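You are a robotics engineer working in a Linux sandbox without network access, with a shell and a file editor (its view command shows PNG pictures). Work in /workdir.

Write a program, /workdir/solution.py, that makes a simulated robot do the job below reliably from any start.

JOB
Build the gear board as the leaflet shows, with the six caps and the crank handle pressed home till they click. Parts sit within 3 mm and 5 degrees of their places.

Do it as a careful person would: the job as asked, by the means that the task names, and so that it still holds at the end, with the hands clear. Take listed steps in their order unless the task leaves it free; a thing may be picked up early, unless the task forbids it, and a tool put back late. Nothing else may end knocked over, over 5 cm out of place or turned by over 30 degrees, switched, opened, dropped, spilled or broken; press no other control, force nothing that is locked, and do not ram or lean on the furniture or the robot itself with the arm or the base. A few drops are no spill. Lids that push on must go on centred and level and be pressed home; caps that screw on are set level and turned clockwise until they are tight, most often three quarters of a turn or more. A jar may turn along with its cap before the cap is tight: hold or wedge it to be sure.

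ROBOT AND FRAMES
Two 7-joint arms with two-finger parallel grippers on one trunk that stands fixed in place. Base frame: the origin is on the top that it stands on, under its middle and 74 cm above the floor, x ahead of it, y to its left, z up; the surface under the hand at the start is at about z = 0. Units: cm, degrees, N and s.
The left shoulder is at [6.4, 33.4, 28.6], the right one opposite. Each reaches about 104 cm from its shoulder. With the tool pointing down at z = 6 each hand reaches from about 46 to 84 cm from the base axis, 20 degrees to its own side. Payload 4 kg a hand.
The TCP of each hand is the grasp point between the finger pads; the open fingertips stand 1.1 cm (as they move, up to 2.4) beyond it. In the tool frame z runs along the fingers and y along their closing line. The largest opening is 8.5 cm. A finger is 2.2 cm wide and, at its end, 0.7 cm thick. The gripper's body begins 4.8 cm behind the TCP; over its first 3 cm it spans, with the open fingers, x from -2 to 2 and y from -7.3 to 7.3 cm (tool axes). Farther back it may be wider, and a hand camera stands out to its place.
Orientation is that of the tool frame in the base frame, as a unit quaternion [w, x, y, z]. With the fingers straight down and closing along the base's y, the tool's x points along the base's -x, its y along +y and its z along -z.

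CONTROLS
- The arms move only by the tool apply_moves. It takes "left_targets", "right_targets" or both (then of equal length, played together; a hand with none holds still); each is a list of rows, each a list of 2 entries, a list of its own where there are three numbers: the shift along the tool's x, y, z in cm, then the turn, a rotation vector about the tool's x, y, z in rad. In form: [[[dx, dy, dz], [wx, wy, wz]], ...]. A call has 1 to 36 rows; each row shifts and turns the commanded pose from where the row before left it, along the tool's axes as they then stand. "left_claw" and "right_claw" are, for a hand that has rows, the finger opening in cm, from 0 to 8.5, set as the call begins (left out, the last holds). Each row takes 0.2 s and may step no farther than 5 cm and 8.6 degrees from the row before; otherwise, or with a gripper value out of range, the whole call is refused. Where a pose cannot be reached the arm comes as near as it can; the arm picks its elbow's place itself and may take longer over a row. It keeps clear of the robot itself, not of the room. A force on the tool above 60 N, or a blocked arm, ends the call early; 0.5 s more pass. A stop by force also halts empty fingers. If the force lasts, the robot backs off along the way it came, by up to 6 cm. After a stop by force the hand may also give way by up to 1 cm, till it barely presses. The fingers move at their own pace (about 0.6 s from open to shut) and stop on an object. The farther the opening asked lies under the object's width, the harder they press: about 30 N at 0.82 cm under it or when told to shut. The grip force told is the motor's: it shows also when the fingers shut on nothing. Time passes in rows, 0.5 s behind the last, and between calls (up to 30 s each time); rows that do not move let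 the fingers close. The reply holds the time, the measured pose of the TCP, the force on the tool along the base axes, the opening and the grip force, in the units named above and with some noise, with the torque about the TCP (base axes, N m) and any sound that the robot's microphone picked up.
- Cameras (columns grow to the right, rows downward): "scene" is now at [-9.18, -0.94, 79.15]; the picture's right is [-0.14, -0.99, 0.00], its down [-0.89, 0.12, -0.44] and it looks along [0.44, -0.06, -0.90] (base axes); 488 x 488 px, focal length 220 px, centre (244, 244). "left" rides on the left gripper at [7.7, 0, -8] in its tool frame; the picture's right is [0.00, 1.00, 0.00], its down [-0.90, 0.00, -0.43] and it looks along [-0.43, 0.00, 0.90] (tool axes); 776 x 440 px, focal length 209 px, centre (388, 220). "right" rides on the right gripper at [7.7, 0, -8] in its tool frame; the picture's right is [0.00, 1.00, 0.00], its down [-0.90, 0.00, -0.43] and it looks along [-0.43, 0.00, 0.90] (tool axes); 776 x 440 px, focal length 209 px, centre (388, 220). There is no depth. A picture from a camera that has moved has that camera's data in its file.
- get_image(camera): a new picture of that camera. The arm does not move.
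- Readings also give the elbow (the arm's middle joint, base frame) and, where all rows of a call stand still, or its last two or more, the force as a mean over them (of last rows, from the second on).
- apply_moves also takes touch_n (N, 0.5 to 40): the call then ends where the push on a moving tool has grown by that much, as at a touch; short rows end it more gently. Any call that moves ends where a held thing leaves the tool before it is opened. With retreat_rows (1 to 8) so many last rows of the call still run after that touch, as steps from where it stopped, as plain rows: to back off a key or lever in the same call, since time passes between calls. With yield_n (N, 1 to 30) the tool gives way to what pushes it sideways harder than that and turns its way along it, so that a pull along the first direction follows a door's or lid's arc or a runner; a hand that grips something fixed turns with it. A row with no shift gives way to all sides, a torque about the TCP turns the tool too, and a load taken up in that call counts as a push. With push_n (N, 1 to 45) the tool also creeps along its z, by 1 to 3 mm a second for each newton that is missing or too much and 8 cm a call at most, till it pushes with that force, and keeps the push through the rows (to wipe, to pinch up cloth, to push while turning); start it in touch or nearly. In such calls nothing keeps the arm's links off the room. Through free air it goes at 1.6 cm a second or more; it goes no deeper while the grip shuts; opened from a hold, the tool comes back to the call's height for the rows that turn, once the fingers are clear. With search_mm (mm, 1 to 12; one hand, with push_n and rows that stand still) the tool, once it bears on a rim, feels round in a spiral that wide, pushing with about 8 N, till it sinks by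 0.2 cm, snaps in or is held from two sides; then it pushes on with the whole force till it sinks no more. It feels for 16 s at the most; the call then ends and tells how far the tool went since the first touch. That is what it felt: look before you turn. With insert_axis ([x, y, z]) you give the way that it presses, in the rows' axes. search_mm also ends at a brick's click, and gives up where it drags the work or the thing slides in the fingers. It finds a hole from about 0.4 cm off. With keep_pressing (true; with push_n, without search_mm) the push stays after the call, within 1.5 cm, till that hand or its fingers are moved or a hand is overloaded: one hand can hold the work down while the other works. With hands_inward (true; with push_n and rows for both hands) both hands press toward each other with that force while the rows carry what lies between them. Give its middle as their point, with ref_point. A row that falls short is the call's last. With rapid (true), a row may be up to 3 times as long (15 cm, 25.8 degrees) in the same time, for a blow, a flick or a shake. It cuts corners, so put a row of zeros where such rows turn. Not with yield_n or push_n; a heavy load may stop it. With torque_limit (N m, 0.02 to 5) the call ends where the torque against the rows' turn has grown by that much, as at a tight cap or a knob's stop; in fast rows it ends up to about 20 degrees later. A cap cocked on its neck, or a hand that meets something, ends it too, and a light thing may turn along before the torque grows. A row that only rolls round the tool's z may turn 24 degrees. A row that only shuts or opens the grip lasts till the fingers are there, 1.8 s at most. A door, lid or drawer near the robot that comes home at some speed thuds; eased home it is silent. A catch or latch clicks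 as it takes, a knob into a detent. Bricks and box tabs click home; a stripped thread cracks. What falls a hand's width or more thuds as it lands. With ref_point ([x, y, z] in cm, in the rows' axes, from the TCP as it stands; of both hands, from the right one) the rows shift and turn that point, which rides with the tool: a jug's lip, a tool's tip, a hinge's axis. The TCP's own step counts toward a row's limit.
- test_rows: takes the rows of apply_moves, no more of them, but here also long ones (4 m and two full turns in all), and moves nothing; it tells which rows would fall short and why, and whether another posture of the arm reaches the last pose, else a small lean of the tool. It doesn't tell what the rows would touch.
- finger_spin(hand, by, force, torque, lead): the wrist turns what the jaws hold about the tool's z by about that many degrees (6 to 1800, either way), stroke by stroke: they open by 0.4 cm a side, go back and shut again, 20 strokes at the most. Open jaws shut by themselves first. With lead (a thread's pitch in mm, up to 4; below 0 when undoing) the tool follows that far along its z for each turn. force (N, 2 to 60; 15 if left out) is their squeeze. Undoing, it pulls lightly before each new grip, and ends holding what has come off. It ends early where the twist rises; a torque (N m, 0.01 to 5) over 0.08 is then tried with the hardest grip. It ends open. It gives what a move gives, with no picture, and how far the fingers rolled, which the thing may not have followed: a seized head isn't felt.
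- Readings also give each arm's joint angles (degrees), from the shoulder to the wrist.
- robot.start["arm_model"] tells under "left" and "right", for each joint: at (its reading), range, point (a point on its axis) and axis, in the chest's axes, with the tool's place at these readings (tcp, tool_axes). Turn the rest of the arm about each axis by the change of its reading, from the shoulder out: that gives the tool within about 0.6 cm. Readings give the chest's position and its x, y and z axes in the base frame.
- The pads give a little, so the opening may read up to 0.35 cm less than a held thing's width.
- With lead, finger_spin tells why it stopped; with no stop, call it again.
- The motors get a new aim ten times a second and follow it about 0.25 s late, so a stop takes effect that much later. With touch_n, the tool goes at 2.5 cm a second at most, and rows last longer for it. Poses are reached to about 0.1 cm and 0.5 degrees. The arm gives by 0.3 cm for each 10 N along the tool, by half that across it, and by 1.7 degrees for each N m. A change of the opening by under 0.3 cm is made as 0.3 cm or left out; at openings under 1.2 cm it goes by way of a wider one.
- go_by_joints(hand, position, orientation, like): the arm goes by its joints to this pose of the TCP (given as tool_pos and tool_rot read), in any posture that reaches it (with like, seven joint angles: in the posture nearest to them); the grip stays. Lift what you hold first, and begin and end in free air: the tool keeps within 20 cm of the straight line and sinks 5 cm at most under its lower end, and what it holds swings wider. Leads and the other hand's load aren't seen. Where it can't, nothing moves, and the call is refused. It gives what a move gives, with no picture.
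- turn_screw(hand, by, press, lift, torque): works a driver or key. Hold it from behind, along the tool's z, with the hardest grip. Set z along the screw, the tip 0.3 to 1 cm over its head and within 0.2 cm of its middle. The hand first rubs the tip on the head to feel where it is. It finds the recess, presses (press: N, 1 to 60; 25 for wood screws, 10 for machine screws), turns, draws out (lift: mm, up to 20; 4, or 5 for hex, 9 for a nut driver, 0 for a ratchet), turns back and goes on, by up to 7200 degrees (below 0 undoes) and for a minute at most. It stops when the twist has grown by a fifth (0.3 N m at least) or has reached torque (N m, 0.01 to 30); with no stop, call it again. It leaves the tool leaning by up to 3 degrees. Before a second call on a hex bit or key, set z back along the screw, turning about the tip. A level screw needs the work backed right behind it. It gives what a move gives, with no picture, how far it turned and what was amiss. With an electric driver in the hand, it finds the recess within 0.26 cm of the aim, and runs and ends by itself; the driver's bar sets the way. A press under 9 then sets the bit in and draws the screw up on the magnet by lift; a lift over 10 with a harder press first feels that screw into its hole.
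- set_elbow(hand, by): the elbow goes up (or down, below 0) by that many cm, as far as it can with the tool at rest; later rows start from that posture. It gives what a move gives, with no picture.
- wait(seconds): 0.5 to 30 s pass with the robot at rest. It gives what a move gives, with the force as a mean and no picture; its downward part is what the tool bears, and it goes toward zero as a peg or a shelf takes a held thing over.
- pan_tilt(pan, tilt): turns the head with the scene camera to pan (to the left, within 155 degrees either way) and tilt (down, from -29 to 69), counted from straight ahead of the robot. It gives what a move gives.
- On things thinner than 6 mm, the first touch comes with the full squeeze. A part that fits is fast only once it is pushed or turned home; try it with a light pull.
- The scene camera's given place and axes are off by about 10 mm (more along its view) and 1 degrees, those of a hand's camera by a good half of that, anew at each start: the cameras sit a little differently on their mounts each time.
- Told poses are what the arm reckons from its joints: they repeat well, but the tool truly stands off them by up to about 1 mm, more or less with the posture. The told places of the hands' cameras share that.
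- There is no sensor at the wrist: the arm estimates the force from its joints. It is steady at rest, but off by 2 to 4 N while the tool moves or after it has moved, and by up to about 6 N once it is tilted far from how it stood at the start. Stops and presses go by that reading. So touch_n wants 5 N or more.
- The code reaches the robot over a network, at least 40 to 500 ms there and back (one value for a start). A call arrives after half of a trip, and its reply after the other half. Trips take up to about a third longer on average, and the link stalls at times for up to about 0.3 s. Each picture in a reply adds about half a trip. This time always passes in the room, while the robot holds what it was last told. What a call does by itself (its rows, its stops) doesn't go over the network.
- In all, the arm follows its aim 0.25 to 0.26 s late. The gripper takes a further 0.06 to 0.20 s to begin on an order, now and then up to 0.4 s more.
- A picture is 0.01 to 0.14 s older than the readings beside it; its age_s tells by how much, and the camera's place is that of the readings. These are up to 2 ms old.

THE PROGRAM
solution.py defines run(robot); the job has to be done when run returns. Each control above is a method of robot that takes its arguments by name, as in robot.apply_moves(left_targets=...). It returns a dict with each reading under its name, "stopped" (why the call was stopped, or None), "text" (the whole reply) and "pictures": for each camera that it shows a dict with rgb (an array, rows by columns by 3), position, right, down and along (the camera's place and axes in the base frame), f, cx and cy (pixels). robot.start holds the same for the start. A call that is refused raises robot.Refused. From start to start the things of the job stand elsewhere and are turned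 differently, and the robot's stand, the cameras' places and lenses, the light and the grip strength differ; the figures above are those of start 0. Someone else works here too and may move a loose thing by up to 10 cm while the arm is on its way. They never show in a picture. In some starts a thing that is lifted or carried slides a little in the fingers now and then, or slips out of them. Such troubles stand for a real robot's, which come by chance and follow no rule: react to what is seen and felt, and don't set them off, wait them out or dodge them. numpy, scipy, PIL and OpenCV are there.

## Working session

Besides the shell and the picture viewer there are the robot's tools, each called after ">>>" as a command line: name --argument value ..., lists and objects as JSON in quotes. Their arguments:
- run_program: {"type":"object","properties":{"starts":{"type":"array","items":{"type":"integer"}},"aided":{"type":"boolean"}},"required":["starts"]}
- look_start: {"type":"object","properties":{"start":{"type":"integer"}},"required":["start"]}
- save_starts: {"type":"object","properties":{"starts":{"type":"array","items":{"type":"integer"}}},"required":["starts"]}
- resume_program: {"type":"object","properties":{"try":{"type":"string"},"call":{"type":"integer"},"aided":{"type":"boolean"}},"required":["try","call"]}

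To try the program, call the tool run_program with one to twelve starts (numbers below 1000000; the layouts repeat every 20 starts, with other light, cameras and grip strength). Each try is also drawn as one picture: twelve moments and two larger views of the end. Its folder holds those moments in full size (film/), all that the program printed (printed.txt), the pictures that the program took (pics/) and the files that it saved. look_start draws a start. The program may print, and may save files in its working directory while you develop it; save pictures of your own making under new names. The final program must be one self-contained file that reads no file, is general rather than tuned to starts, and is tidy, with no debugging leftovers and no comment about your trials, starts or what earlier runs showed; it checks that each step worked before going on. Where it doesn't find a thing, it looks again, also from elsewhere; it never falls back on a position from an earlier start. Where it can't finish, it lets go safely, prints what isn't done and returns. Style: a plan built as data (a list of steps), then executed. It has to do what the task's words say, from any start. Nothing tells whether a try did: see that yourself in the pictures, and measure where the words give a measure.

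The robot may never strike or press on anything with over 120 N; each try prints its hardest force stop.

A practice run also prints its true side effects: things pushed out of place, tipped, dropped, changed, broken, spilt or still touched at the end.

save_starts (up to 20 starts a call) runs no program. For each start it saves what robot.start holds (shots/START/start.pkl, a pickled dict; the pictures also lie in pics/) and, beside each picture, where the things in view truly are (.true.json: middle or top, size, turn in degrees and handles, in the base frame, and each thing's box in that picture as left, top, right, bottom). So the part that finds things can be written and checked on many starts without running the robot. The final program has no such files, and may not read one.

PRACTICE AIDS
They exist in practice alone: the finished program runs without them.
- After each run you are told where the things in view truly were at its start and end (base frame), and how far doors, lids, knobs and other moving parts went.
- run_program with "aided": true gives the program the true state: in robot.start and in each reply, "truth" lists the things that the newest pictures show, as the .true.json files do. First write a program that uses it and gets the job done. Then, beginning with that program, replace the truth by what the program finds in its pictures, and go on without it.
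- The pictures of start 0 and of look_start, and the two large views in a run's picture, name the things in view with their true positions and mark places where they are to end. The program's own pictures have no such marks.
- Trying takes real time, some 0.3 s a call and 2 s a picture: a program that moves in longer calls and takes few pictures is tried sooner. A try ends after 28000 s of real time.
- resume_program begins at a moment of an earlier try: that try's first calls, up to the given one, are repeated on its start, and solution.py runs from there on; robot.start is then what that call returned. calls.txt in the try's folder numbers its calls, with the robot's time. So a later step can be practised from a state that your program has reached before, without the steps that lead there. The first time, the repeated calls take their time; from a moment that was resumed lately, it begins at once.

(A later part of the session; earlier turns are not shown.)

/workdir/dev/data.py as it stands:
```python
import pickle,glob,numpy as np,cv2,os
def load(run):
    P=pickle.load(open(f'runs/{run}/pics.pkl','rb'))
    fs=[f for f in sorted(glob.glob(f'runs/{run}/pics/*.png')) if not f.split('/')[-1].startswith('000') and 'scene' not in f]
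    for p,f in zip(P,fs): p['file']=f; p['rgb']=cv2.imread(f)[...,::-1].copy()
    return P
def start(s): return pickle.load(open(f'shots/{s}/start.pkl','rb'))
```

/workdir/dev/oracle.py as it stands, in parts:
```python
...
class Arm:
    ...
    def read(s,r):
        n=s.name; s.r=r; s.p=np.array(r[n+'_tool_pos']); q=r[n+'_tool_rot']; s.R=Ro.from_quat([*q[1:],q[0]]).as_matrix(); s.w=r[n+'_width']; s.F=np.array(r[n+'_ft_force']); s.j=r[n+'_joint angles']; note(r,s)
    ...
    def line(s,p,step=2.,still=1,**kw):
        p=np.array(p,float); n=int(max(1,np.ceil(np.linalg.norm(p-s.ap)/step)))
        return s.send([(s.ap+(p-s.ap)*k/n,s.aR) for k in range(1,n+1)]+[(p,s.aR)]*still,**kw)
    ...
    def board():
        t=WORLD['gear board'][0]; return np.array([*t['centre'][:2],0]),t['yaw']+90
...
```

View /workdir/dev/a.png

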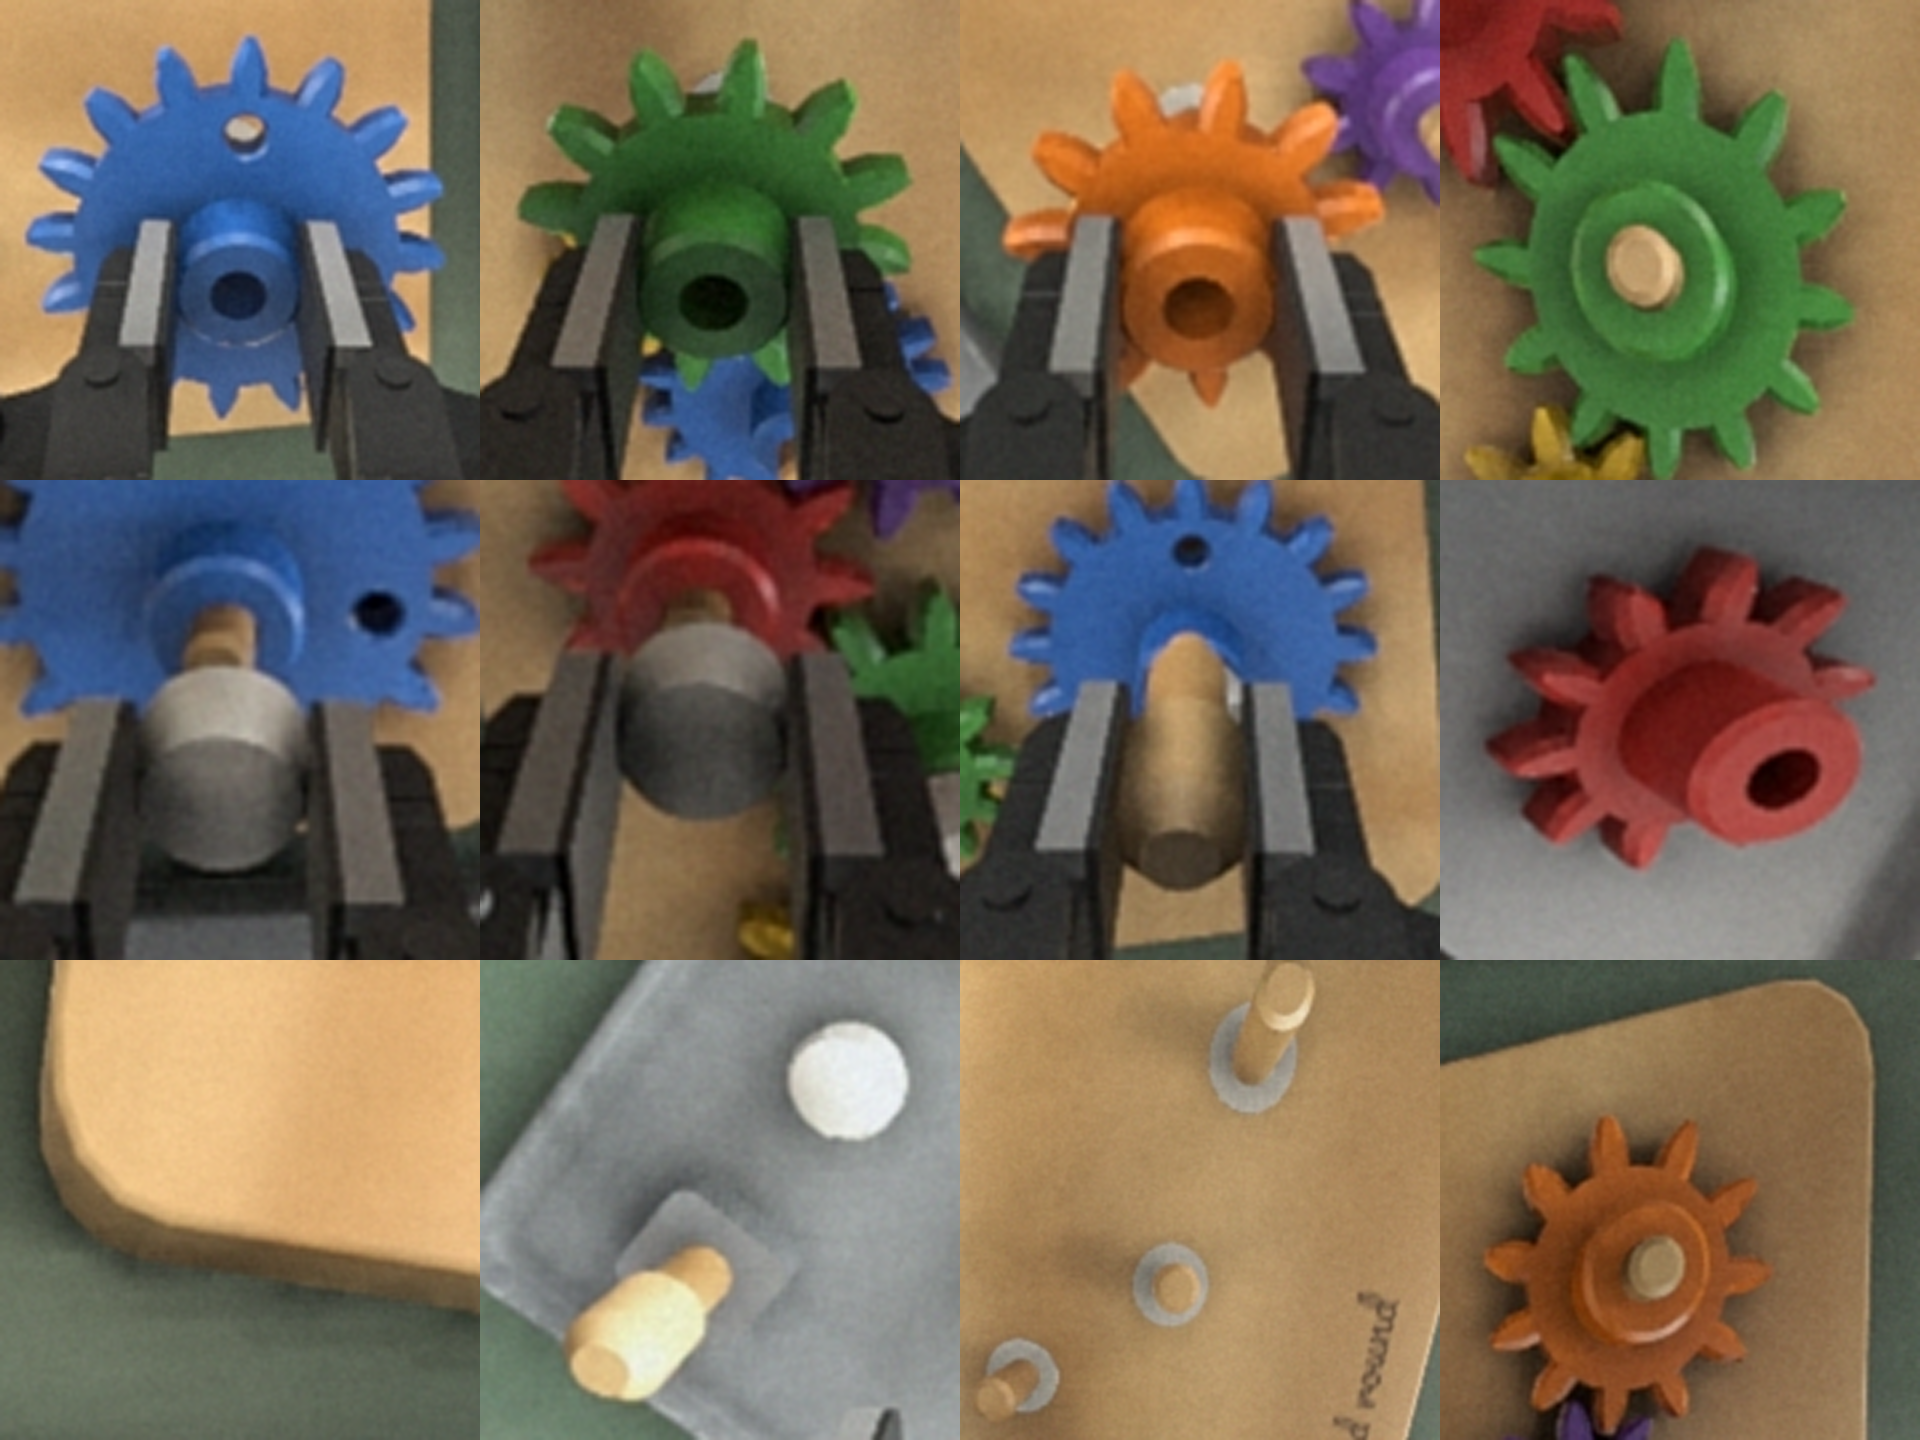

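```bash
mkdir -p /workdir/src && cd /workdir && cat > src/a_head.py <<'E'
"""Builds the gear board: six gears onto their pegs, six caps, then the crank handle.

Units are cm, degrees, N and s. A pose is a 4 x 4 matrix, in the base frame unless said
otherwise. A part's own frame lies in the middle of its underside, with z along its axis.
"""
import itertools
from dataclasses import dataclass, field

import cv2
import numpy as np
from scipy.spatial.transform import Rotation

UP = np.array([0.0, 0.0, 1.0])


# ---------------------------------------------------------------- poses

def shift(x=0.0, y=0.0, z=0.0):
    pose = np.eye(4)
    pose[:3, 3] = x, y, z
    return pose


def turn(x=0.0, y=0.0, z=0.0):
    pose = np.eye(4)
    pose[:3, :3] = cv2.Rodrigues(np.radians([x, y, z]))[0]
    return pose


def offset(six):
    return shift(*six[:3]) @ turn(*six[3:])


def inverse(pose):
    return np.linalg.inv(pose)


def carry(pose, points):
    return np.asarray(points) @ pose[:3, :3].T + pose[:3, 3]


def place_of(pose):
    return pose[:3, 3].copy()


def bearing(vector):
    return np.degrees(np.arctan2(vector[1], vector[0]))


def lean_of(pose):
    return np.degrees(np.arccos(np.clip(pose[2, 2], -1, 1)))


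def wrap(angle, period=360.0):
    return (angle + period / 2) % period - period / 2


def length(vector):
    return np.linalg.norm(vector, axis=-1)


def polar(radius, angle):
    angle = np.radians(angle)
    return np.stack([radius * np.cos(angle), radius * np.sin(angle)], axis=-1)


E
cat > src/b_vision.py <<'E'
# ---------------------------------------------------------------- seeing

# Hue of each material as a direction in log-chroma, and the least and most strength of it.
HUES = dict(blue=(236, 0.65, 3), purple=(301, 0.42, 3), green=(150, 0.55, 3), red=(28, 0.7, 3),
            orange=(60, 0.95, 3), yellow=(81, 0.9, 3), wood=(69, 0.3, 0.65))


class View:
    """A picture with the camera's pose; `clear` marks the pixels that the gripper leaves free."""

    def __init__(self, picture, pose=None):
        self.rgb = cv2.GaussianBlur(np.asarray(picture["rgb"], np.float32)[..., :3], (0, 0), 0.6)
        self.focal = picture["f"]
        self.centre = np.array([picture["cx"], picture["cy"]]) - 0.5
        self.pose = pose
        if pose is None:
            self.pose = shift(*picture["position"])
            axes = np.array([picture["right"], picture["down"], picture["along"]]).T
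            self.pose[:3, :3] = Rotation.from_matrix(axes).as_matrix()
        self.clear = np.ones(self.rgb.shape[:2], np.float32)
        self.maps = {}

    def project(self, points, pose=None):
        pose = self.pose if pose is None else pose
        local = (points - pose[:3, 3]) @ pose[:3, :3]
        return local[..., :2] / np.maximum(local[..., 2:], 0.5) * self.focal + self.centre

    def ray(self, pixel):
        return self.pose[:3, :3] @ np.append((pixel - self.centre) / self.focal, 1.0)

    def likeness(self, colour):
        """How much each pixel looks like the material, from 0 to 1."""
        if colour not in self.maps:
            red, green, blue = np.moveaxis(np.log(self.rgb + 8), 2, 0)
            chroma = np.dstack([red - green, (red + green) / 2 - blue])
            light = (red + green + blue) / 3
            if colour == "dark":
                like = 1 - (light - 2.0) / 3.5
            elif colour == "white":
                like = np.exp(light - 5.57) ** 0.7 * np.exp(-(length(chroma) / 0.33) ** 2)
            else:
                hue, least, most = HUES[colour]
                along, across = chroma @ polar(1, hue), chroma @ polar(1, hue + 90)
                beyond = along - np.clip(along, least, most)
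                like = np.exp(-(beyond / (0.12 + 0.15 * least)) ** 2
                              - (across / (0.09 + 0.13 * np.abs(along))) ** 2)
            self.maps[colour] = like.astype(np.float32)
        return self.maps[colour]


def sample(image, pixels, smooth=cv2.INTER_LINEAR):
    return cv2.remap(image, pixels.astype(np.float32), None, smooth)


class Solid:
    """A body of one colour, as a stack of closed rings given by (height, outline in x and y)."""

    def __init__(self, colour, sections, at=np.eye(4)):
        rings = [np.c_[outline, np.full(len(outline), z)] for z, outline in sections]
        stack = [rings[0] * UP, rings[0]]
        for low, high in zip(rings, rings[1:]):
            pieces = max(1, int(np.ceil((high[0, 2] - low[0, 2]) / 0.3)))
            stack += list(np.linspace(low, high, pieces + 1)[1:])
        self.colour = colour
        self.rings = a = carry(at, stack + [rings[-1] * UP])
        self.onward = b = np.roll(a, -1, axis=1)
        self.normals = np.cross(b[1:] - a[:-1], a[1:] - b[:-1])
        self.middles = (a[1:] + a[:-1] + b[1:] + b[:-1]) / 4

    def outline(self, view, pose):
        """Points of the silhouette that are in sight: own coordinates, pixels, outward normals."""
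        camera = inverse(pose) @ view.pose
        front = ((camera[:3, 3] - self.middles) * self.normals).sum(-1) > 0
        round_, upward = front[1:] != front[:-1], front != np.roll(front, -1, axis=1)
        starts = np.r_[self.rings[1:-1][round_], self.onward[:-1][upward]]
        ends = np.r_[self.onward[1:-1][round_], self.onward[1:][upward]]
        side = np.where(np.r_[front[1:][round_], front[upward]], 1.0, -1.0)
        points = (starts + ends) / 2
        pixels = view.project(points, camera)
        way = (view.project(ends, camera) - view.project(starts, camera)) * side[:, None]
        normals = np.c_[-way[:, 1], way[:, 0]] / (length(way)[:, None] + 1e-9)
        keep = length(way) > 0.7
        if keep.any():
            keep &= sample(view.clear, pixels[None])[0] > 0.99
        if keep.any():
            corner = pixels[keep].min(0) - 3
            body = np.zeros((2 * (pixels[keep].max(0) + 3 - corner)).astype(int)[::-1], np.uint8)
            for ring in view.project(self.rings[1:-1], camera):
                cv2.fillPoly(body, [np.int32((ring - corner) * 16)], 1, shift=3)
            keep &= sample(body, 2 * (pixels + normals - corner)[None], cv2.INTER_NEAREST)[0] == 0
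        return points[keep], pixels[keep], normals[keep]


@dataclass
class Edges:
    """Model points matched to edges in one picture; `expected` counts those that were in sight."""
    view: View
    points: np.ndarray
    pixels: np.ndarray
    normals: np.ndarray
    expected: int

    def misses(self, pose, camera=None):
        seen = self.view.project(carry(pose, self.points), camera)
        return ((seen - self.pixels) * self.normals).sum(1)


def find_edges(view, solids, pose, reach):
    """Looks up to `reach` pixels to either side of each silhouette for the real edge."""
    found, expected = [np.zeros((0, 7))], 0
    steps = np.arange(-reach - 1.5, reach + 1.51, 0.5)
    for solid in solids:
        points, pixels, normals = solid.outline(view, pose)
        if not len(points):
            continue
        expected += len(points)
        lines = pixels[:, None] + normals[:, None] * steps[:, None]
        like = sample(view.likeness(solid.colour), lines)
        clear = sample(view.clear, lines)
        tone = np.sqrt(np.abs(sample(view.rgb, lines, cv2.INTER_CUBIC)))
        fall = (like[:, :-6] - like[:, 6:]) * clear[:, :-6] * clear[:, 6:]
        slope = length(tone[:, 4:-2] - tone[:, 2:-4])
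        peak = (slope[:, 1:-1] >= slope[:, :-2]) & (slope[:, 1:-1] > slope[:, 2:])
        near = 1 - 0.5 * (steps[4:-4] / reach) ** 2
        score = peak * fall[:, 1:-1] * np.sqrt(slope[:, 1:-1]) * near
        rows, best = np.arange(len(points)), score.argmax(1) + 1
        before, top, after = (slope[rows, best + k] for k in (-1, 0, 1))
        away = steps[best + 3] + 0.25 * (before - after) / np.minimum(before - 2 * top + after, -1e-6)
        good = (score.max(1) > 0) & (fall[rows, best] > LEAST_FALL.get(solid.colour, 0.2))
        found.append(np.c_[points, pixels + normals * away[:, None], normals][good])
    found = np.vstack(found)
    return Edges(view, found[:, :3], found[:, 3:5], found[:, 5:], expected)


LEAST_FALL = dict(white=0.05, dark=0.05)


def adjust(misses, start, spread, tolerance):
    """Robust least squares with the unknowns expected within `spread` of zero.

    Returns the unknowns and their covariance.
    """
    values, prior = np.array(start, float), np.diag(1 / np.square(spread))
    for _ in range(4):
        now = misses(values)
        slopes = np.array([misses(values + step) - now for step in 1e-4 * np.eye(len(values))]) / 1e-4
        weighted = slopes / (1 + (now / tolerance) ** 2) ** 2
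        information = weighted @ slopes.T + prior
        values -= np.linalg.solve(information, weighted @ now + prior @ values)
    return values, np.linalg.inv(information)


@dataclass
class Fit:
    pose: np.ndarray
    match: float        # share of the silhouette in sight that lies on an edge
    support: int        # number of such points
    doubt: np.ndarray   # standard deviations of the shift and turn
    edges: list


def fit(views, solids, guess, spread, reaches=(6, 3, 2), axes=None):
    """Moves a model from `guess` till its silhouette lies on the edges in the pictures.

    `spread` tells how far it may shift and turn along the axes of the pose `axes` (its own if
    left out).
    """
    axes = guess if axes is None else axes
    rest = inverse(axes) @ guess
    values = np.zeros(6)

    def misses(six):
        pose = axes @ offset(six) @ rest
        return np.concatenate([e.misses(pose) for e in edges])

    for reach in reaches:
        edges = [find_edges(view, solids, axes @ offset(values) @ rest, reach) for view in views]
        values, covariance = adjust(misses, values, spread, 0.7 * reach)
    support = int((np.abs(misses(values)) < 0.9).sum())
    expected = max(1, sum(e.expected for e in edges))
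    return Fit(axes @ offset(values) @ rest, support / expected, support,
               np.sqrt(np.diag(covariance)), edges)


E
cat > dev/shapes.py <<'E'
import sys; sys.path.insert(0,'dev')
from data import *
exec(open('src/a_head.py').read()+open('src/b_vision.py').read())
np.set_printoptions(precision=3,suppress=True,linewidth=200)
def lathe(colour,profile,at=np.eye(4),n=32):
    return Solid(colour,[(z,polar(r,np.arange(n)*360/n)) for z,r in profile],at)
def board_solid(hx=8.25,hy=15.75,top=2.3,ch=.1,rc=2.5):
    def ring(inset):
        pts=[]
        for k,(sx,sy) in enumerate(((1,1),(-1,1),(-1,-1),(1,-1))):
            pts+=list(np.array([sx*(hx-rc),sy*(hy-rc)])+polar(rc-inset,90*k+np.linspace(0,90,5)))
        out=[]
        for i,(a,b) in enumerate(zip(pts,pts[1:]+pts[:1])): out+=list(np.linspace(a,b,2 if i%5<4 else (24 if i%10==4 else 48),endpoint=False))
        return np.array(out)
    return Solid('wood',[(0,ring(0)),(top-ch,ring(0)),(top,ring(ch))])
PEGS=np.array([[-2.25,9.849],[2.30,5.759],[-0.093,1.258],[3.351,-3.15],[-0.753,-5.717],[-2.334,-10.576]])
NOM=shift(7.7,0,-8.05)@turn(-19.92,-19.95,88.27)
def tool(P):
    T=shift(*P['p']); T[:3,:3]=P['R']; return T
def gripper_mask(view,mount,w,margin):
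    h=w/2; boxes=[((-1.1,1.1),(h,h+.7),(-1.4,2.4)),((-.8,.8),(h+.5,h+1.45),(-2.4,.5)),((-1.9,1.9),(h,h+2.0),(-3.5,-1.3)),((-1.9,1.9),(h+1,h+3.6),(-7,-2.)),((-2.2,2.2),(0,8),(-8,-4.3))]
    m=np.zeros(view.rgb.shape[:2],np.uint8)
    for b in boxes:
        for s in (1,-1):
            X=np.array(list(itertools.product(*b)))*[1,s,1]
            cv2.fillConvexPoly(m,cv2.convexHull(np.int32(np.round(view.project(X,mount)))),1)
    if margin: m=cv2.dilate(m,np.ones((2*margin+1,)*2,np.uint8))
    return 1-m.astype(np.float32)
def mkview(P,mount,margin=2):
    v=View(P,tool(P)@mount); v.tool=tool(P); v.clear=gripper_mask(v,mount,P['w'],margin); v.P=P; return v
def truth(P,name):
    return [t for t in P['truth'] if t['name']==name]
def draw(view,solids,pose,z=2,box=None,edges=None,im=None):
    if im is None:
        im=cv2.resize(view.P['rgb'],None,fx=z,fy=z,interpolation=cv2.INTER_CUBIC)
        for c in cv2.findContours(cv2.resize(np.uint8(view.clear<.5),None,fx=z,fy=z,interpolation=0),cv2.RETR_LIST,cv2.CHAIN_APPROX_NONE)[0]: cv2.polylines(im,[c],True,(0,255,255))
    allp=[np.zeros((0,2))]
    for s in solids:
        _,px,n=s.outline(view,pose); allp.append(px)
        for p,k in zip(px,n):
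            q=(p+.5)*z-.5; cv2.line(im,tuple(np.int32(q*8)),tuple(np.int32((q+k*3)*8)),(255,255,255),1,cv2.LINE_AA,3)
    if edges is not None:
        for p in edges.pixels: cv2.circle(im,tuple(np.int32(((p+.5)*z-.5)*8)),8,(255,0,255),-1,cv2.LINE_AA,3)
    if box:
        allp=np.vstack(allp); c=((allp.min(0)+allp.max(0))/2+.5)*z if len(allp) else np.array([388,220])*z
        im=cv2.getRectSubPix(im,(box,box),tuple(np.round(c).astype(float)+.5))
    return im
def montage(ims,nc,name='dev/a.png'):
    ims=list(ims)
    while len(ims)%nc: ims.append(ims[0]*0)
    cv2.imwrite(name,np.vstack([np.hstack(ims[i:i+nc]) for i in range(0,len(ims),nc)])[...,::-1])
def board_model(pegs=PEGS,wz=2.38,wr=1.0,**kw):
    return [board_solid(**kw)]+[lathe('white',[(wz-.05,wr),(wz,wr)],shift(*p),24) for p in pegs]
def calibrate(Ps,model,board):
    mount=NOM.copy()
    for margin,reach in ((25,(30,15,8,4,2)),(3,(3,2))):
        views=[mkview(P,mount,margin) for P in Ps]
        es=[fit([v],model[:1] if margin>9 else model,board,[1,1,1,1,1,2],reach).edges[0] for v in views]
        def misses(x):
            m=mount@offset(x[:6]); b=board@shift(x[6],x[7],x[8])@turn(z=x[9])
            return np.concatenate([e.misses(b,e.view.tool@m) for e in es])
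        x=np.zeros(10)
        for tol in (30,8,2,1): x,C=adjust(misses,x,[1,1,1,1,1,1,3,3,.3,3],tol)
        r=misses(x); mount=mount@offset(x[:6]); board=board@shift(*x[6:9])@turn(z=x[9])
    return mount,board,r,C
if __name__=='__main__':
    import time
    out={}; ims=[]
    for s in (1,2,3,5,9,10):
        D=load(f'007_start{s}')
        for hand in ('left','right'):
            Ps=[P for P in D if P['tag']=='calib' and P['hand']==hand]; c=truth(Ps[0],'gear board')[0]['centre']; t=time.time()
            model=board_model(); mount,board,r,C=calibrate(Ps,model,shift(c[0],c[1])); out[s,hand]=mount,board
            print(s,hand,mount[:3,3],Rotation.from_matrix((inverse(NOM)@mount)[:3,:3]).as_rotvec(degrees=True),board[:3,3]-[*c[:2],0],round(bearing(board[:,0]),2),len(r),'med',np.median(abs(r)).round(2),np.sqrt(np.diag(C))[:9],round(time.time()-t,1))
            if s in (1,9):
                v=mkview(Ps[2],mount); ims.append(draw(v,model,board,1 if 0 else 2,edges=find_edges(v,model,board,2))[:,300:1300])
    montage(ims,2); pickle.dump(out,open('dev/cal.pkl','wb'))
E
python3 dev/shapes.py
```

```text
1 left [ 7.325 -0.158 -8.615] [-0.249  0.387  0.528] [ 0.058 -0.024  0.054] 0.16 1108 med 0.26 [0.025 0.031 0.031 0.081 0.07  0.097 0.005 0.007 0.032] 0.3
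1 right [ 7.279  0.221 -7.321] [ 0.329 -0.099  0.774] [ 0.102 -0.015  0.119] -0.34 1076 med 0.24 [0.024 0.022 0.032 0.052 0.07  0.119 0.005 0.006 0.034] 0.4
2 left [ 7.772 -0.37  -8.875] [ 0.73   0.08  -0.224] [-0.042  0.047 -0.082] -0.15 1181 med 0.26 [0.023 0.029 0.03  0.074 0.06  0.091 0.005 0.006 0.031] 0.4
2 right [ 7.222  0.377 -8.102] [ 0.066 -0.086  0.083] [ 0.067 -0.064  0.023] -0.46 1022 med 0.24 [0.03  0.027 0.037 0.059 0.086 0.135 0.006 0.007 0.038] 0.3
3 left [ 7.637  0.692 -8.061] [ 0.616 -0.264  0.151] [0.072 0.017 0.1  ] 0.22 1164 med 0.24 [0.023 0.025 0.029 0.059 0.065 0.097 0.005 0.006 0.031] 0.3
3 right [ 6.929  0.228 -8.041] [-0.092 -0.533 -0.068] [ 0.002 -0.025 -0.078] -0.14 985 med 0.22 [0.027 0.029 0.035 0.066 0.079 0.129 0.005 0.007 0.038] 0.3
5 left [ 7.886 -0.154 -8.736] [-0.044 -0.357 -0.071] [ 0.052 -0.055  0.126] 0.22 1162 med 0.25 [0.024 0.028 0.03  0.069 0.065 0.095 0.005 0.007 0.032] 0.3
5 right [ 7.653 -0.181 -8.573] [ 0.49   0.462 -0.002] [ 0.077 -0.036  0.042] 0.02 988 med 0.23 [0.031 0.027 0.037 0.06  0.087 0.135 0.006 0.006 0.039] 0.3
9 left [ 7.798 -0.441 -7.385] [-0.114  0.064  0.392] [-0.044  0.018 -0.054] 0.08 1254 med 0.27 [0.019 0.022 0.026 0.055 0.05  0.078 0.005 0.005 0.028] 0.3
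9 right [ 7.482 -0.611 -8.027] [-0.177 -0.107 -0.211] [-0.042 -0.076  0.016] 0.09 1061 med 0.29 [0.031 0.028 0.038 0.059 0.09  0.141 0.006 0.007 0.038] 0.3
10 left [ 7.728  0.162 -7.512] [-0.182 -0.304  0.527] [0.059 0.003 0.005] -0.27 1187 med 0.27 [0.021 0.024 0.028 0.058 0.061 0.09  0.005 0.006 0.03 ] 0.4
10 right [ 7.944 -0.343 -8.368] [-0.021  0.001  0.402] [ 0.026 -0.046 -0.06 ] 0.35 1095 med 0.26 [0.029 0.026 0.034 0.058 0.08  0.129 0.005 0.006 0.036] 0.4
```

View /workdir/dev/a.png

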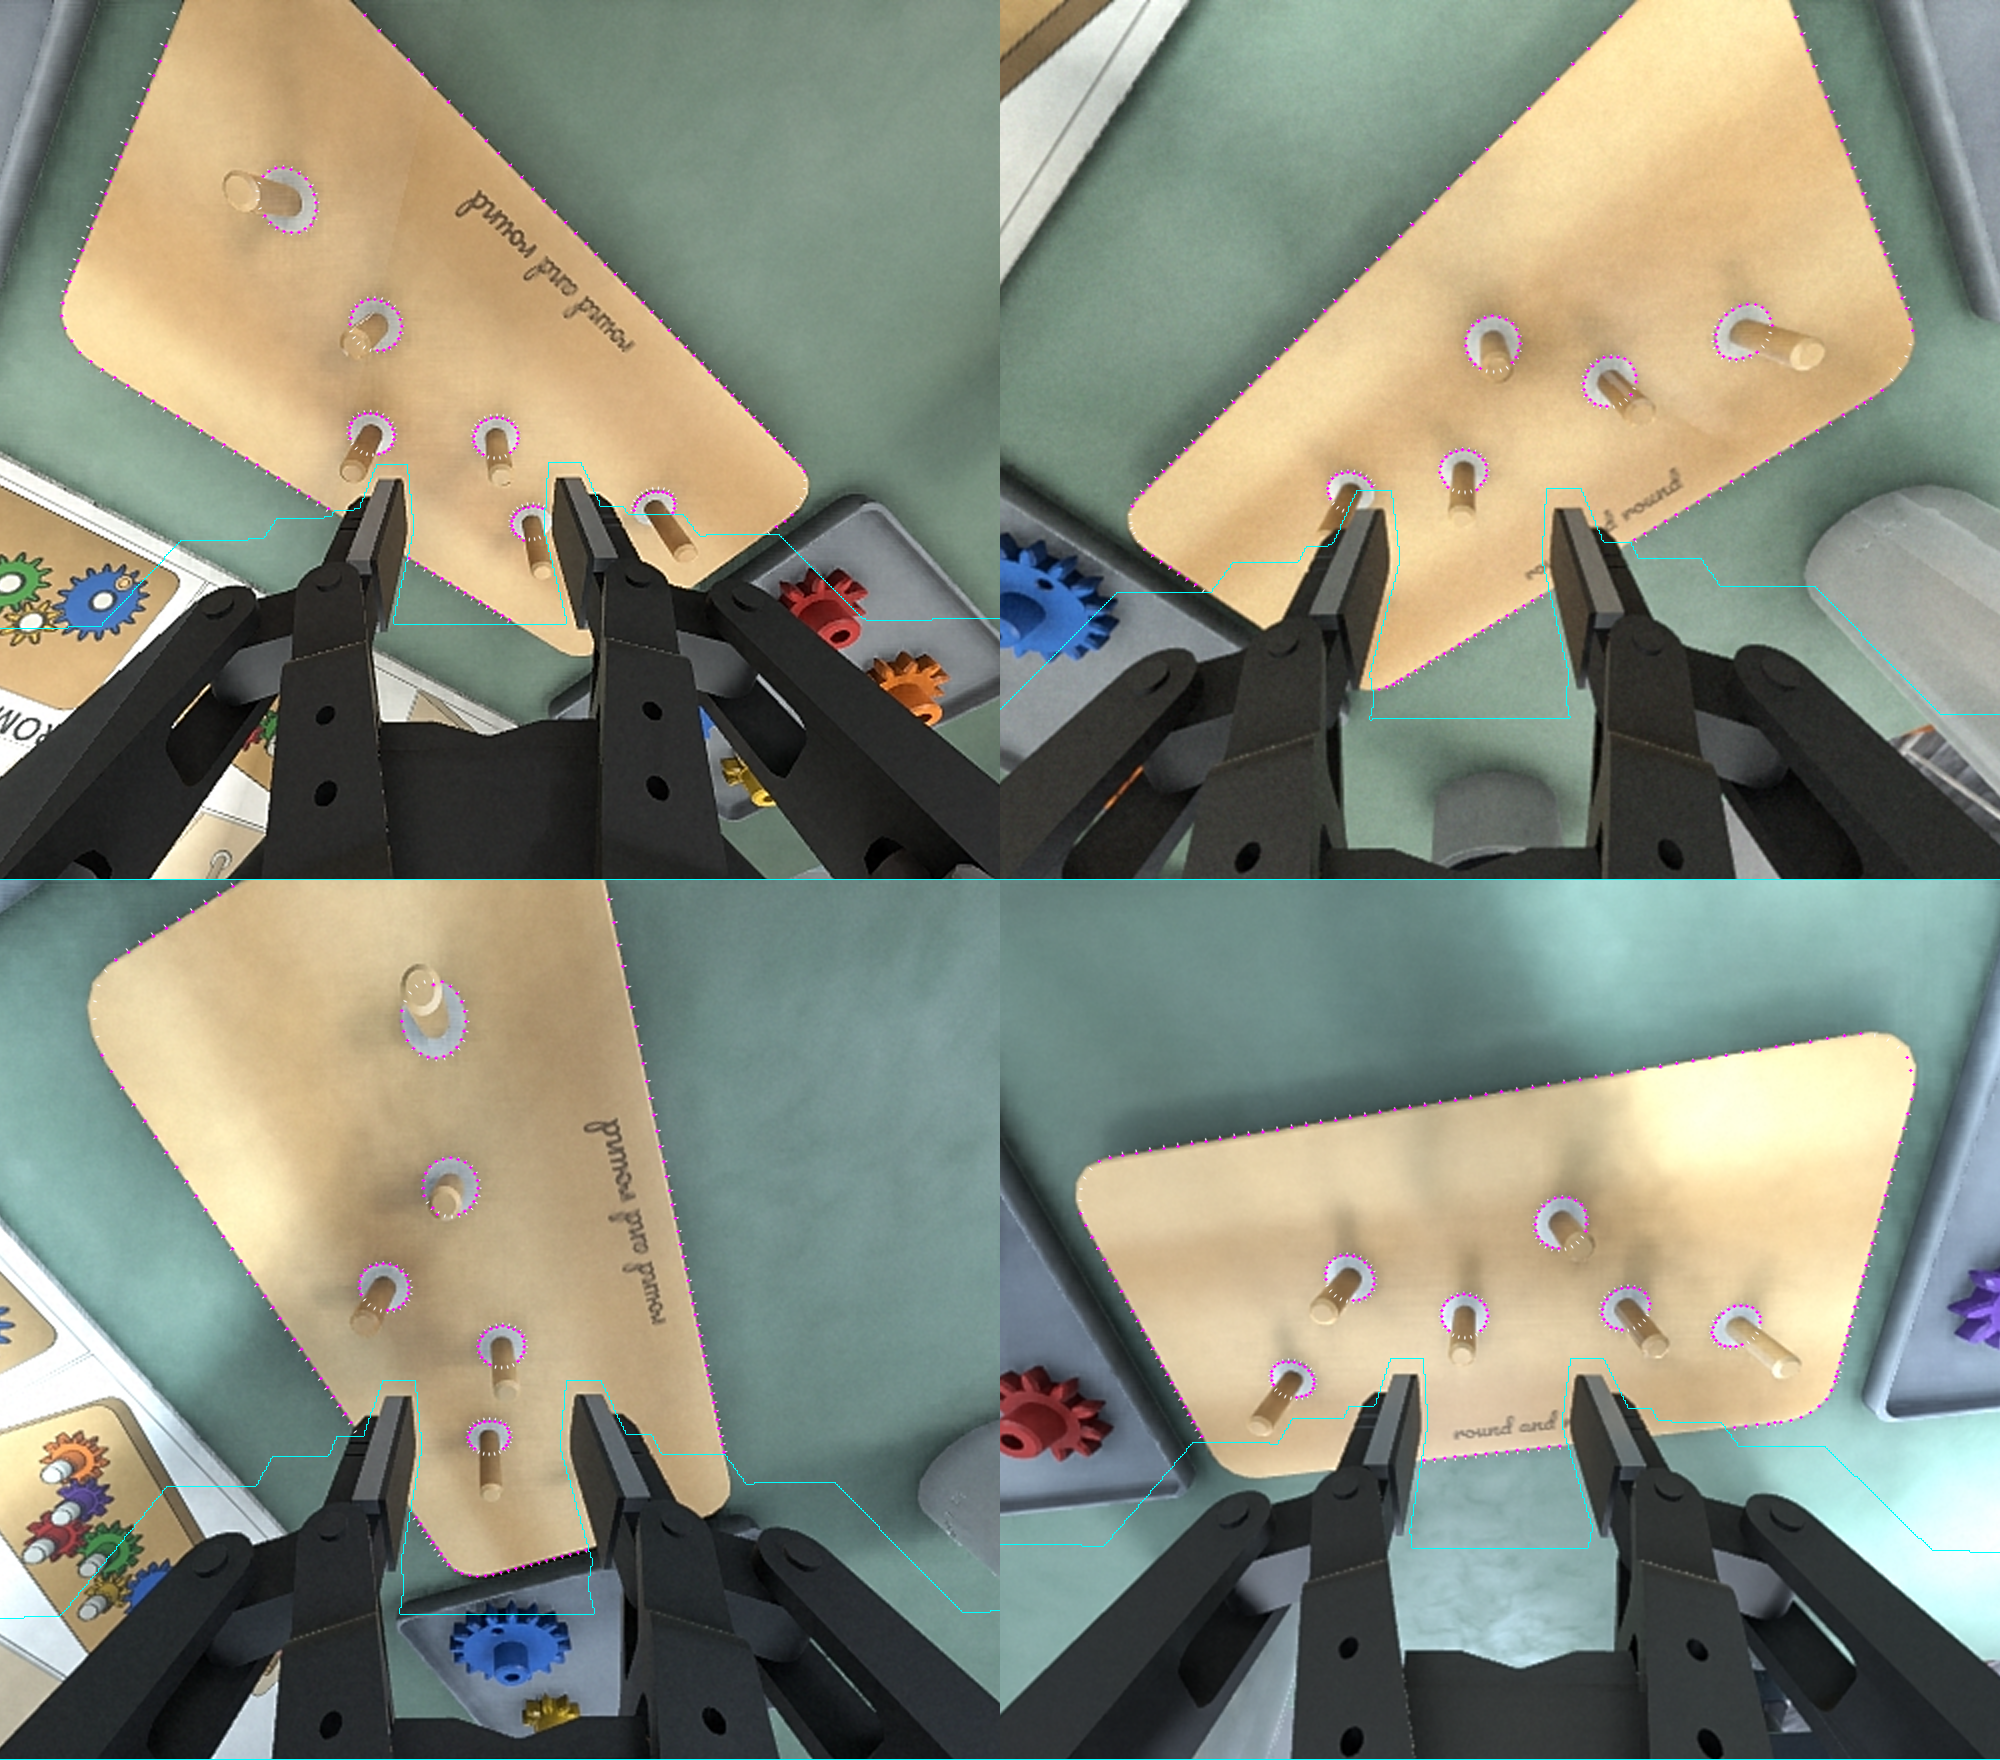

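```bash
cd /workdir && cat > dev/sfit.py <<'E'
from shapes import *
from scipy.spatial import cKDTree
def mids(model):
    return np.vstack([np.r_[((s.rings+s.onward)/2).reshape(-1,3),((s.onward[1:]+s.onward[:-1])/2).reshape(-1,3)] for s in model])
def shape_fit(make,par,sig,items,its=3,lens=False,reaches=(3,2)):
    # items: dict(view,pose,spread,key)
    names=list(sig)
    for it in range(its):
        cache={}; m=len(names)+4*lens; H=np.diag([1/sig[n]**2 for n in names]+[1e-2]*4*lens); g=np.zeros(m); R=[]
        for I in items:
            k=I.get('key')
            if k not in cache:
                model=make(par,k); M=mids(model); dM=[(mids(make({**par,n:par[n]+1e-5},k))-M)/1e-5 for n in names]; cache[k]=model,cKDTree(M),dM
            model,tree,dM=cache[k]; v=I['view']
            f=fit([v],model,I['pose'],I['spread'],reaches); e=f.edges[0]; I['fit']=f
            if len(e.points)<10: continue
            idx=tree.query(e.points)[1]; r=e.misses(f.pose); R.append(r)
            Jp=np.array([e.misses(f.pose@offset(s))-r for s in 1e-4*np.eye(6)]).T/1e-4
            Js=[(((v.project(carry(f.pose,e.points+1e-4*d[idx]))-e.pixels)*e.normals).sum(1)-r)/1e-4 for d in dM]
            if lens:
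                q=(e.pixels-v.centre)/209; Js+=[e.normals[:,0],e.normals[:,1],(q*e.normals).sum(1),(q*e.normals).sum(1)*(q**2).sum(1)]
            Js=np.array(Js).T; w=1/(1+(r/1.0)**2)**2
            A=(Jp.T*w)@Jp+np.diag(1/np.square(I['spread'])); B=(Jp.T*w)@Js
            H+=(Js.T*w)@Js-B.T@np.linalg.solve(A,B); g+=(Js.T*w)@r
        d=-np.linalg.solve(H,g); sd=np.sqrt(np.diag(np.linalg.inv(H))); R=np.concatenate(R)
        for n,x in zip(names,d): par[n]+=x
        print('med',np.median(abs(R)).round(3),'match',np.mean([I['fit'].match for I in items]).round(3),d[len(names):])
    print({n:f'{par[n]:.3f}±{s:.3f}' for n,s in zip(names,sd)})
    return par
CAL=pickle.load(open('dev/cal.pkl','rb'))
RUNS={s:load(f'007_start{s}') for s in (1,2,3,5,9,10)}
if __name__=='__main__':
    items=[dict(view=mkview(P,CAL[s,P['hand']][0]),pose=CAL[s,P['hand']][1],spread=[.3,.3,.05,.1,.1,.5]) for s,D in RUNS.items() for P in D if P['tag']=='calib']
    par=dict(hx=8.25,hy=15.75,top=2.31,ch=.1,rc=2.5,wz=2.38,wr=1.); par.update({f'p{i}{j}':PEGS[i,j] for i in range(6) for j in range(2)})
    def make(p,k): return board_model(np.array([[p[f'p{i}{j}'] for j in range(2)] for i in range(6)]),**{k:v for k,v in p.items() if k[0]!='p'})
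    sig={k:.3 for k in par if k not in ('wz','hy')}
    shape_fit(make,dict(par),sig,items,lens=True,its=1)
    par=shape_fit(make,par,sig,items)
    pg=np.array([[par[f'p{i}{j}'] for j in range(2)] for i in range(6)]); print(pg,length(np.diff(pg,axis=0)),bearing(np.diff(pg,axis=0).T))
    print(np.array([(inverse(I['pose'])@I['fit'].pose)[:3,3] for I in items]).mean(0))
E
python3 dev/sfit.py
```

```text
med 0.217 match 0.848 [ 0.406  0.257 -0.06   0.033]
{'hx': '8.250±0.003', 'top': '2.337±0.057', 'ch': '0.195±0.058', 'rc': '2.248±0.023', 'wr': '1.016±0.001', 'p00': '-2.210±0.006', 'p01': '9.824±0.008', 'p10': '2.332±0.005', 'p11': '5.738±0.007', 'p20': '-0.065±0.004', 'p21': '1.232±0.006', 'p30': '3.380±0.005', 'p31': '-3.184±0.006', 'p40': '-0.729±0.005', 'p41': '-5.757±0.006', 'p50': '-2.306±0.005', 'p51': '-10.608±0.007'}
med 0.217 match 0.848 []
med 0.127 match 0.879 []
med 0.106 match 0.903 []
{'hx': '8.250±0.002', 'top': '2.327±0.045', 'ch': '0.174±0.046', 'rc': '1.990±0.010', 'wr': '1.020±0.001', 'p00': '-2.204±0.005', 'p01': '9.829±0.006', 'p10': '2.340±0.005', 'p11': '5.740±0.006', 'p20': '-0.058±0.004', 'p21': '1.228±0.005', 'p30': '3.391±0.004', 'p31': '-3.194±0.005', 'p40': '-0.724±0.004', 'p41': '-5.770±0.005', 'p50': '-2.301±0.004', 'p51': '-10.628±0.005'}
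[[ -2.204   9.829]
 [  2.34    5.74 ]
 [ -0.058   1.228]
 [  3.391  -3.194]
 [ -0.724  -5.77 ]
 [ -2.301 -10.628]] [6.113 5.11  5.608 4.854 5.108] [ -41.982 -117.995  -52.045 -147.952 -107.986]
[-0.012  0.021  0.047]
```

```bash
cd /workdir && cat > dev/sfit2.py <<'E'
from sfit import *
chain=np.r_[[[0,0]],np.cumsum(polar(np.array([6.1,5.1,5.6,4.85,5.1]),np.array([-42,-118,-52,-148,-108.])),0)]
par=dict(hx=8.25,hy=15.72,top=2.33,ch=.17,rc=2.,wz=2.38,wr=1.02,px=-2.2,py=9.81)
def make(p,k=None): return board_model(chain+[p['px'],p['py']],**{k:v for k,v in p.items() if k[0]!='p'})
for rep in range(2):
    for (s,h),(m,b) in list(CAL.items()):
        Ps=[P for P in RUNS[s] if P['tag']=='calib' and P['hand']==h]; m,b,r,C=calibrate(Ps,make(par),b); CAL[s,h]=m,b
        if rep: print(s,h,m[:3,3],b[:3,3],round(bearing(b[:,0]),2),np.median(abs(r)).round(2))
    items=[dict(view=mkview(P,CAL[s,P['hand']][0]),pose=CAL[s,P['hand']][1],spread=[.3,.3,.05,.1,.1,.5]) for s,D in RUNS.items() for P in D if P['tag']=='calib']
    sig={k:.3 for k in par if k not in ('wz',)}
    shape_fit(make,dict(par),sig,items,lens=True,its=1)
    par=shape_fit(make,par,sig,items)
print(chain+[par['px'],par['py']])
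pickle.dump(CAL,open('dev/cal.pkl','wb'))
E
python3 dev/sfit2.py
```

```text
med 0.117 match 0.902 [ 0.001  0.048  0.169 -0.105]
{'hx': '8.246±0.004', 'hy': '15.742±0.009', 'top': '2.348±0.047', 'ch': '0.218±0.048', 'rc': '1.985±0.010', 'wr': '1.019±0.001', 'px': '-2.197±0.002', 'py': '9.800±0.003'}
med 0.117 match 0.902 []
med 0.098 match 0.903 []
med 0.097 match 0.903 []
{'hx': '8.244±0.004', 'hy': '15.738±0.007', 'top': '2.371±0.044', 'ch': '0.237±0.046', 'rc': '1.988±0.009', 'wr': '1.019±0.001', 'px': '-2.197±0.002', 'py': '9.799±0.003'}
1 left [ 7.27  -0.186 -8.618] [ 26.445 -20.481   0.097] 0.22 0.15
1 right [ 7.319  0.194 -7.326] [ 26.494 -20.493   0.203] -0.18 0.14
2 left [ 7.807 -0.444 -8.875] [29.953 11.368 -0.003] -0.03 0.14
2 right [ 7.282  0.424 -8.093] [30.056 11.276  0.099] -0.38 0.18
3 left [ 7.635  0.635 -8.051] [ 22.966 -16.956   0.146] 0.3 0.1
3 right [ 6.956  0.214 -8.102] [ 22.893 -16.991   0.044] 0.01 0.16
5 left [ 7.879 -0.209 -8.719] [ 26.443 -13.414   0.166] 0.23 0.17
5 right [ 7.696 -0.168 -8.595] [ 26.465 -13.405   0.14 ] 0.13 0.11
9 left [ 7.815 -0.511 -7.397] [29.954 11.333  0.031] 0.2 0.16
9 right [ 7.531 -0.589 -8.053] [29.944 11.264  0.111] 0.13 0.22
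10 left [ 7.73   0.109 -7.511] [ 26.449 -20.461   0.057] -0.23 0.14
10 right [ 7.992 -0.33  -8.359] [ 26.413 -20.523   0.008] 0.46 0.16
med 0.097 match 0.902 [-0.022  0.063  0.021 -0.119]
{'hx': '8.246±0.004', 'hy': '15.746±0.009', 'top': '2.345±0.046', 'ch': '0.220±0.047', 'rc': '1.983±0.010', 'wr': '1.019±0.001', 'px': '-2.196±0.002', 'py': '9.797±0.003'}
med 0.097 match 0.902 []
med 0.097 match 0.902 []
med 0.097 match 0.902 []
{'hx': '8.244±0.004', 'hy': '15.741±0.007', 'top': '2.356±0.044', 'ch': '0.230±0.046', 'rc': '1.987±0.009', 'wr': '1.019±0.001', 'px': '-2.197±0.002', 'py': '9.797±0.003'}
[[ -2.197   9.797]
 [  2.336   5.716]
 [ -0.058   1.213]
 [  3.39   -3.2  ]
 [ -0.723  -5.77 ]
 [ -2.299 -10.621]]
```

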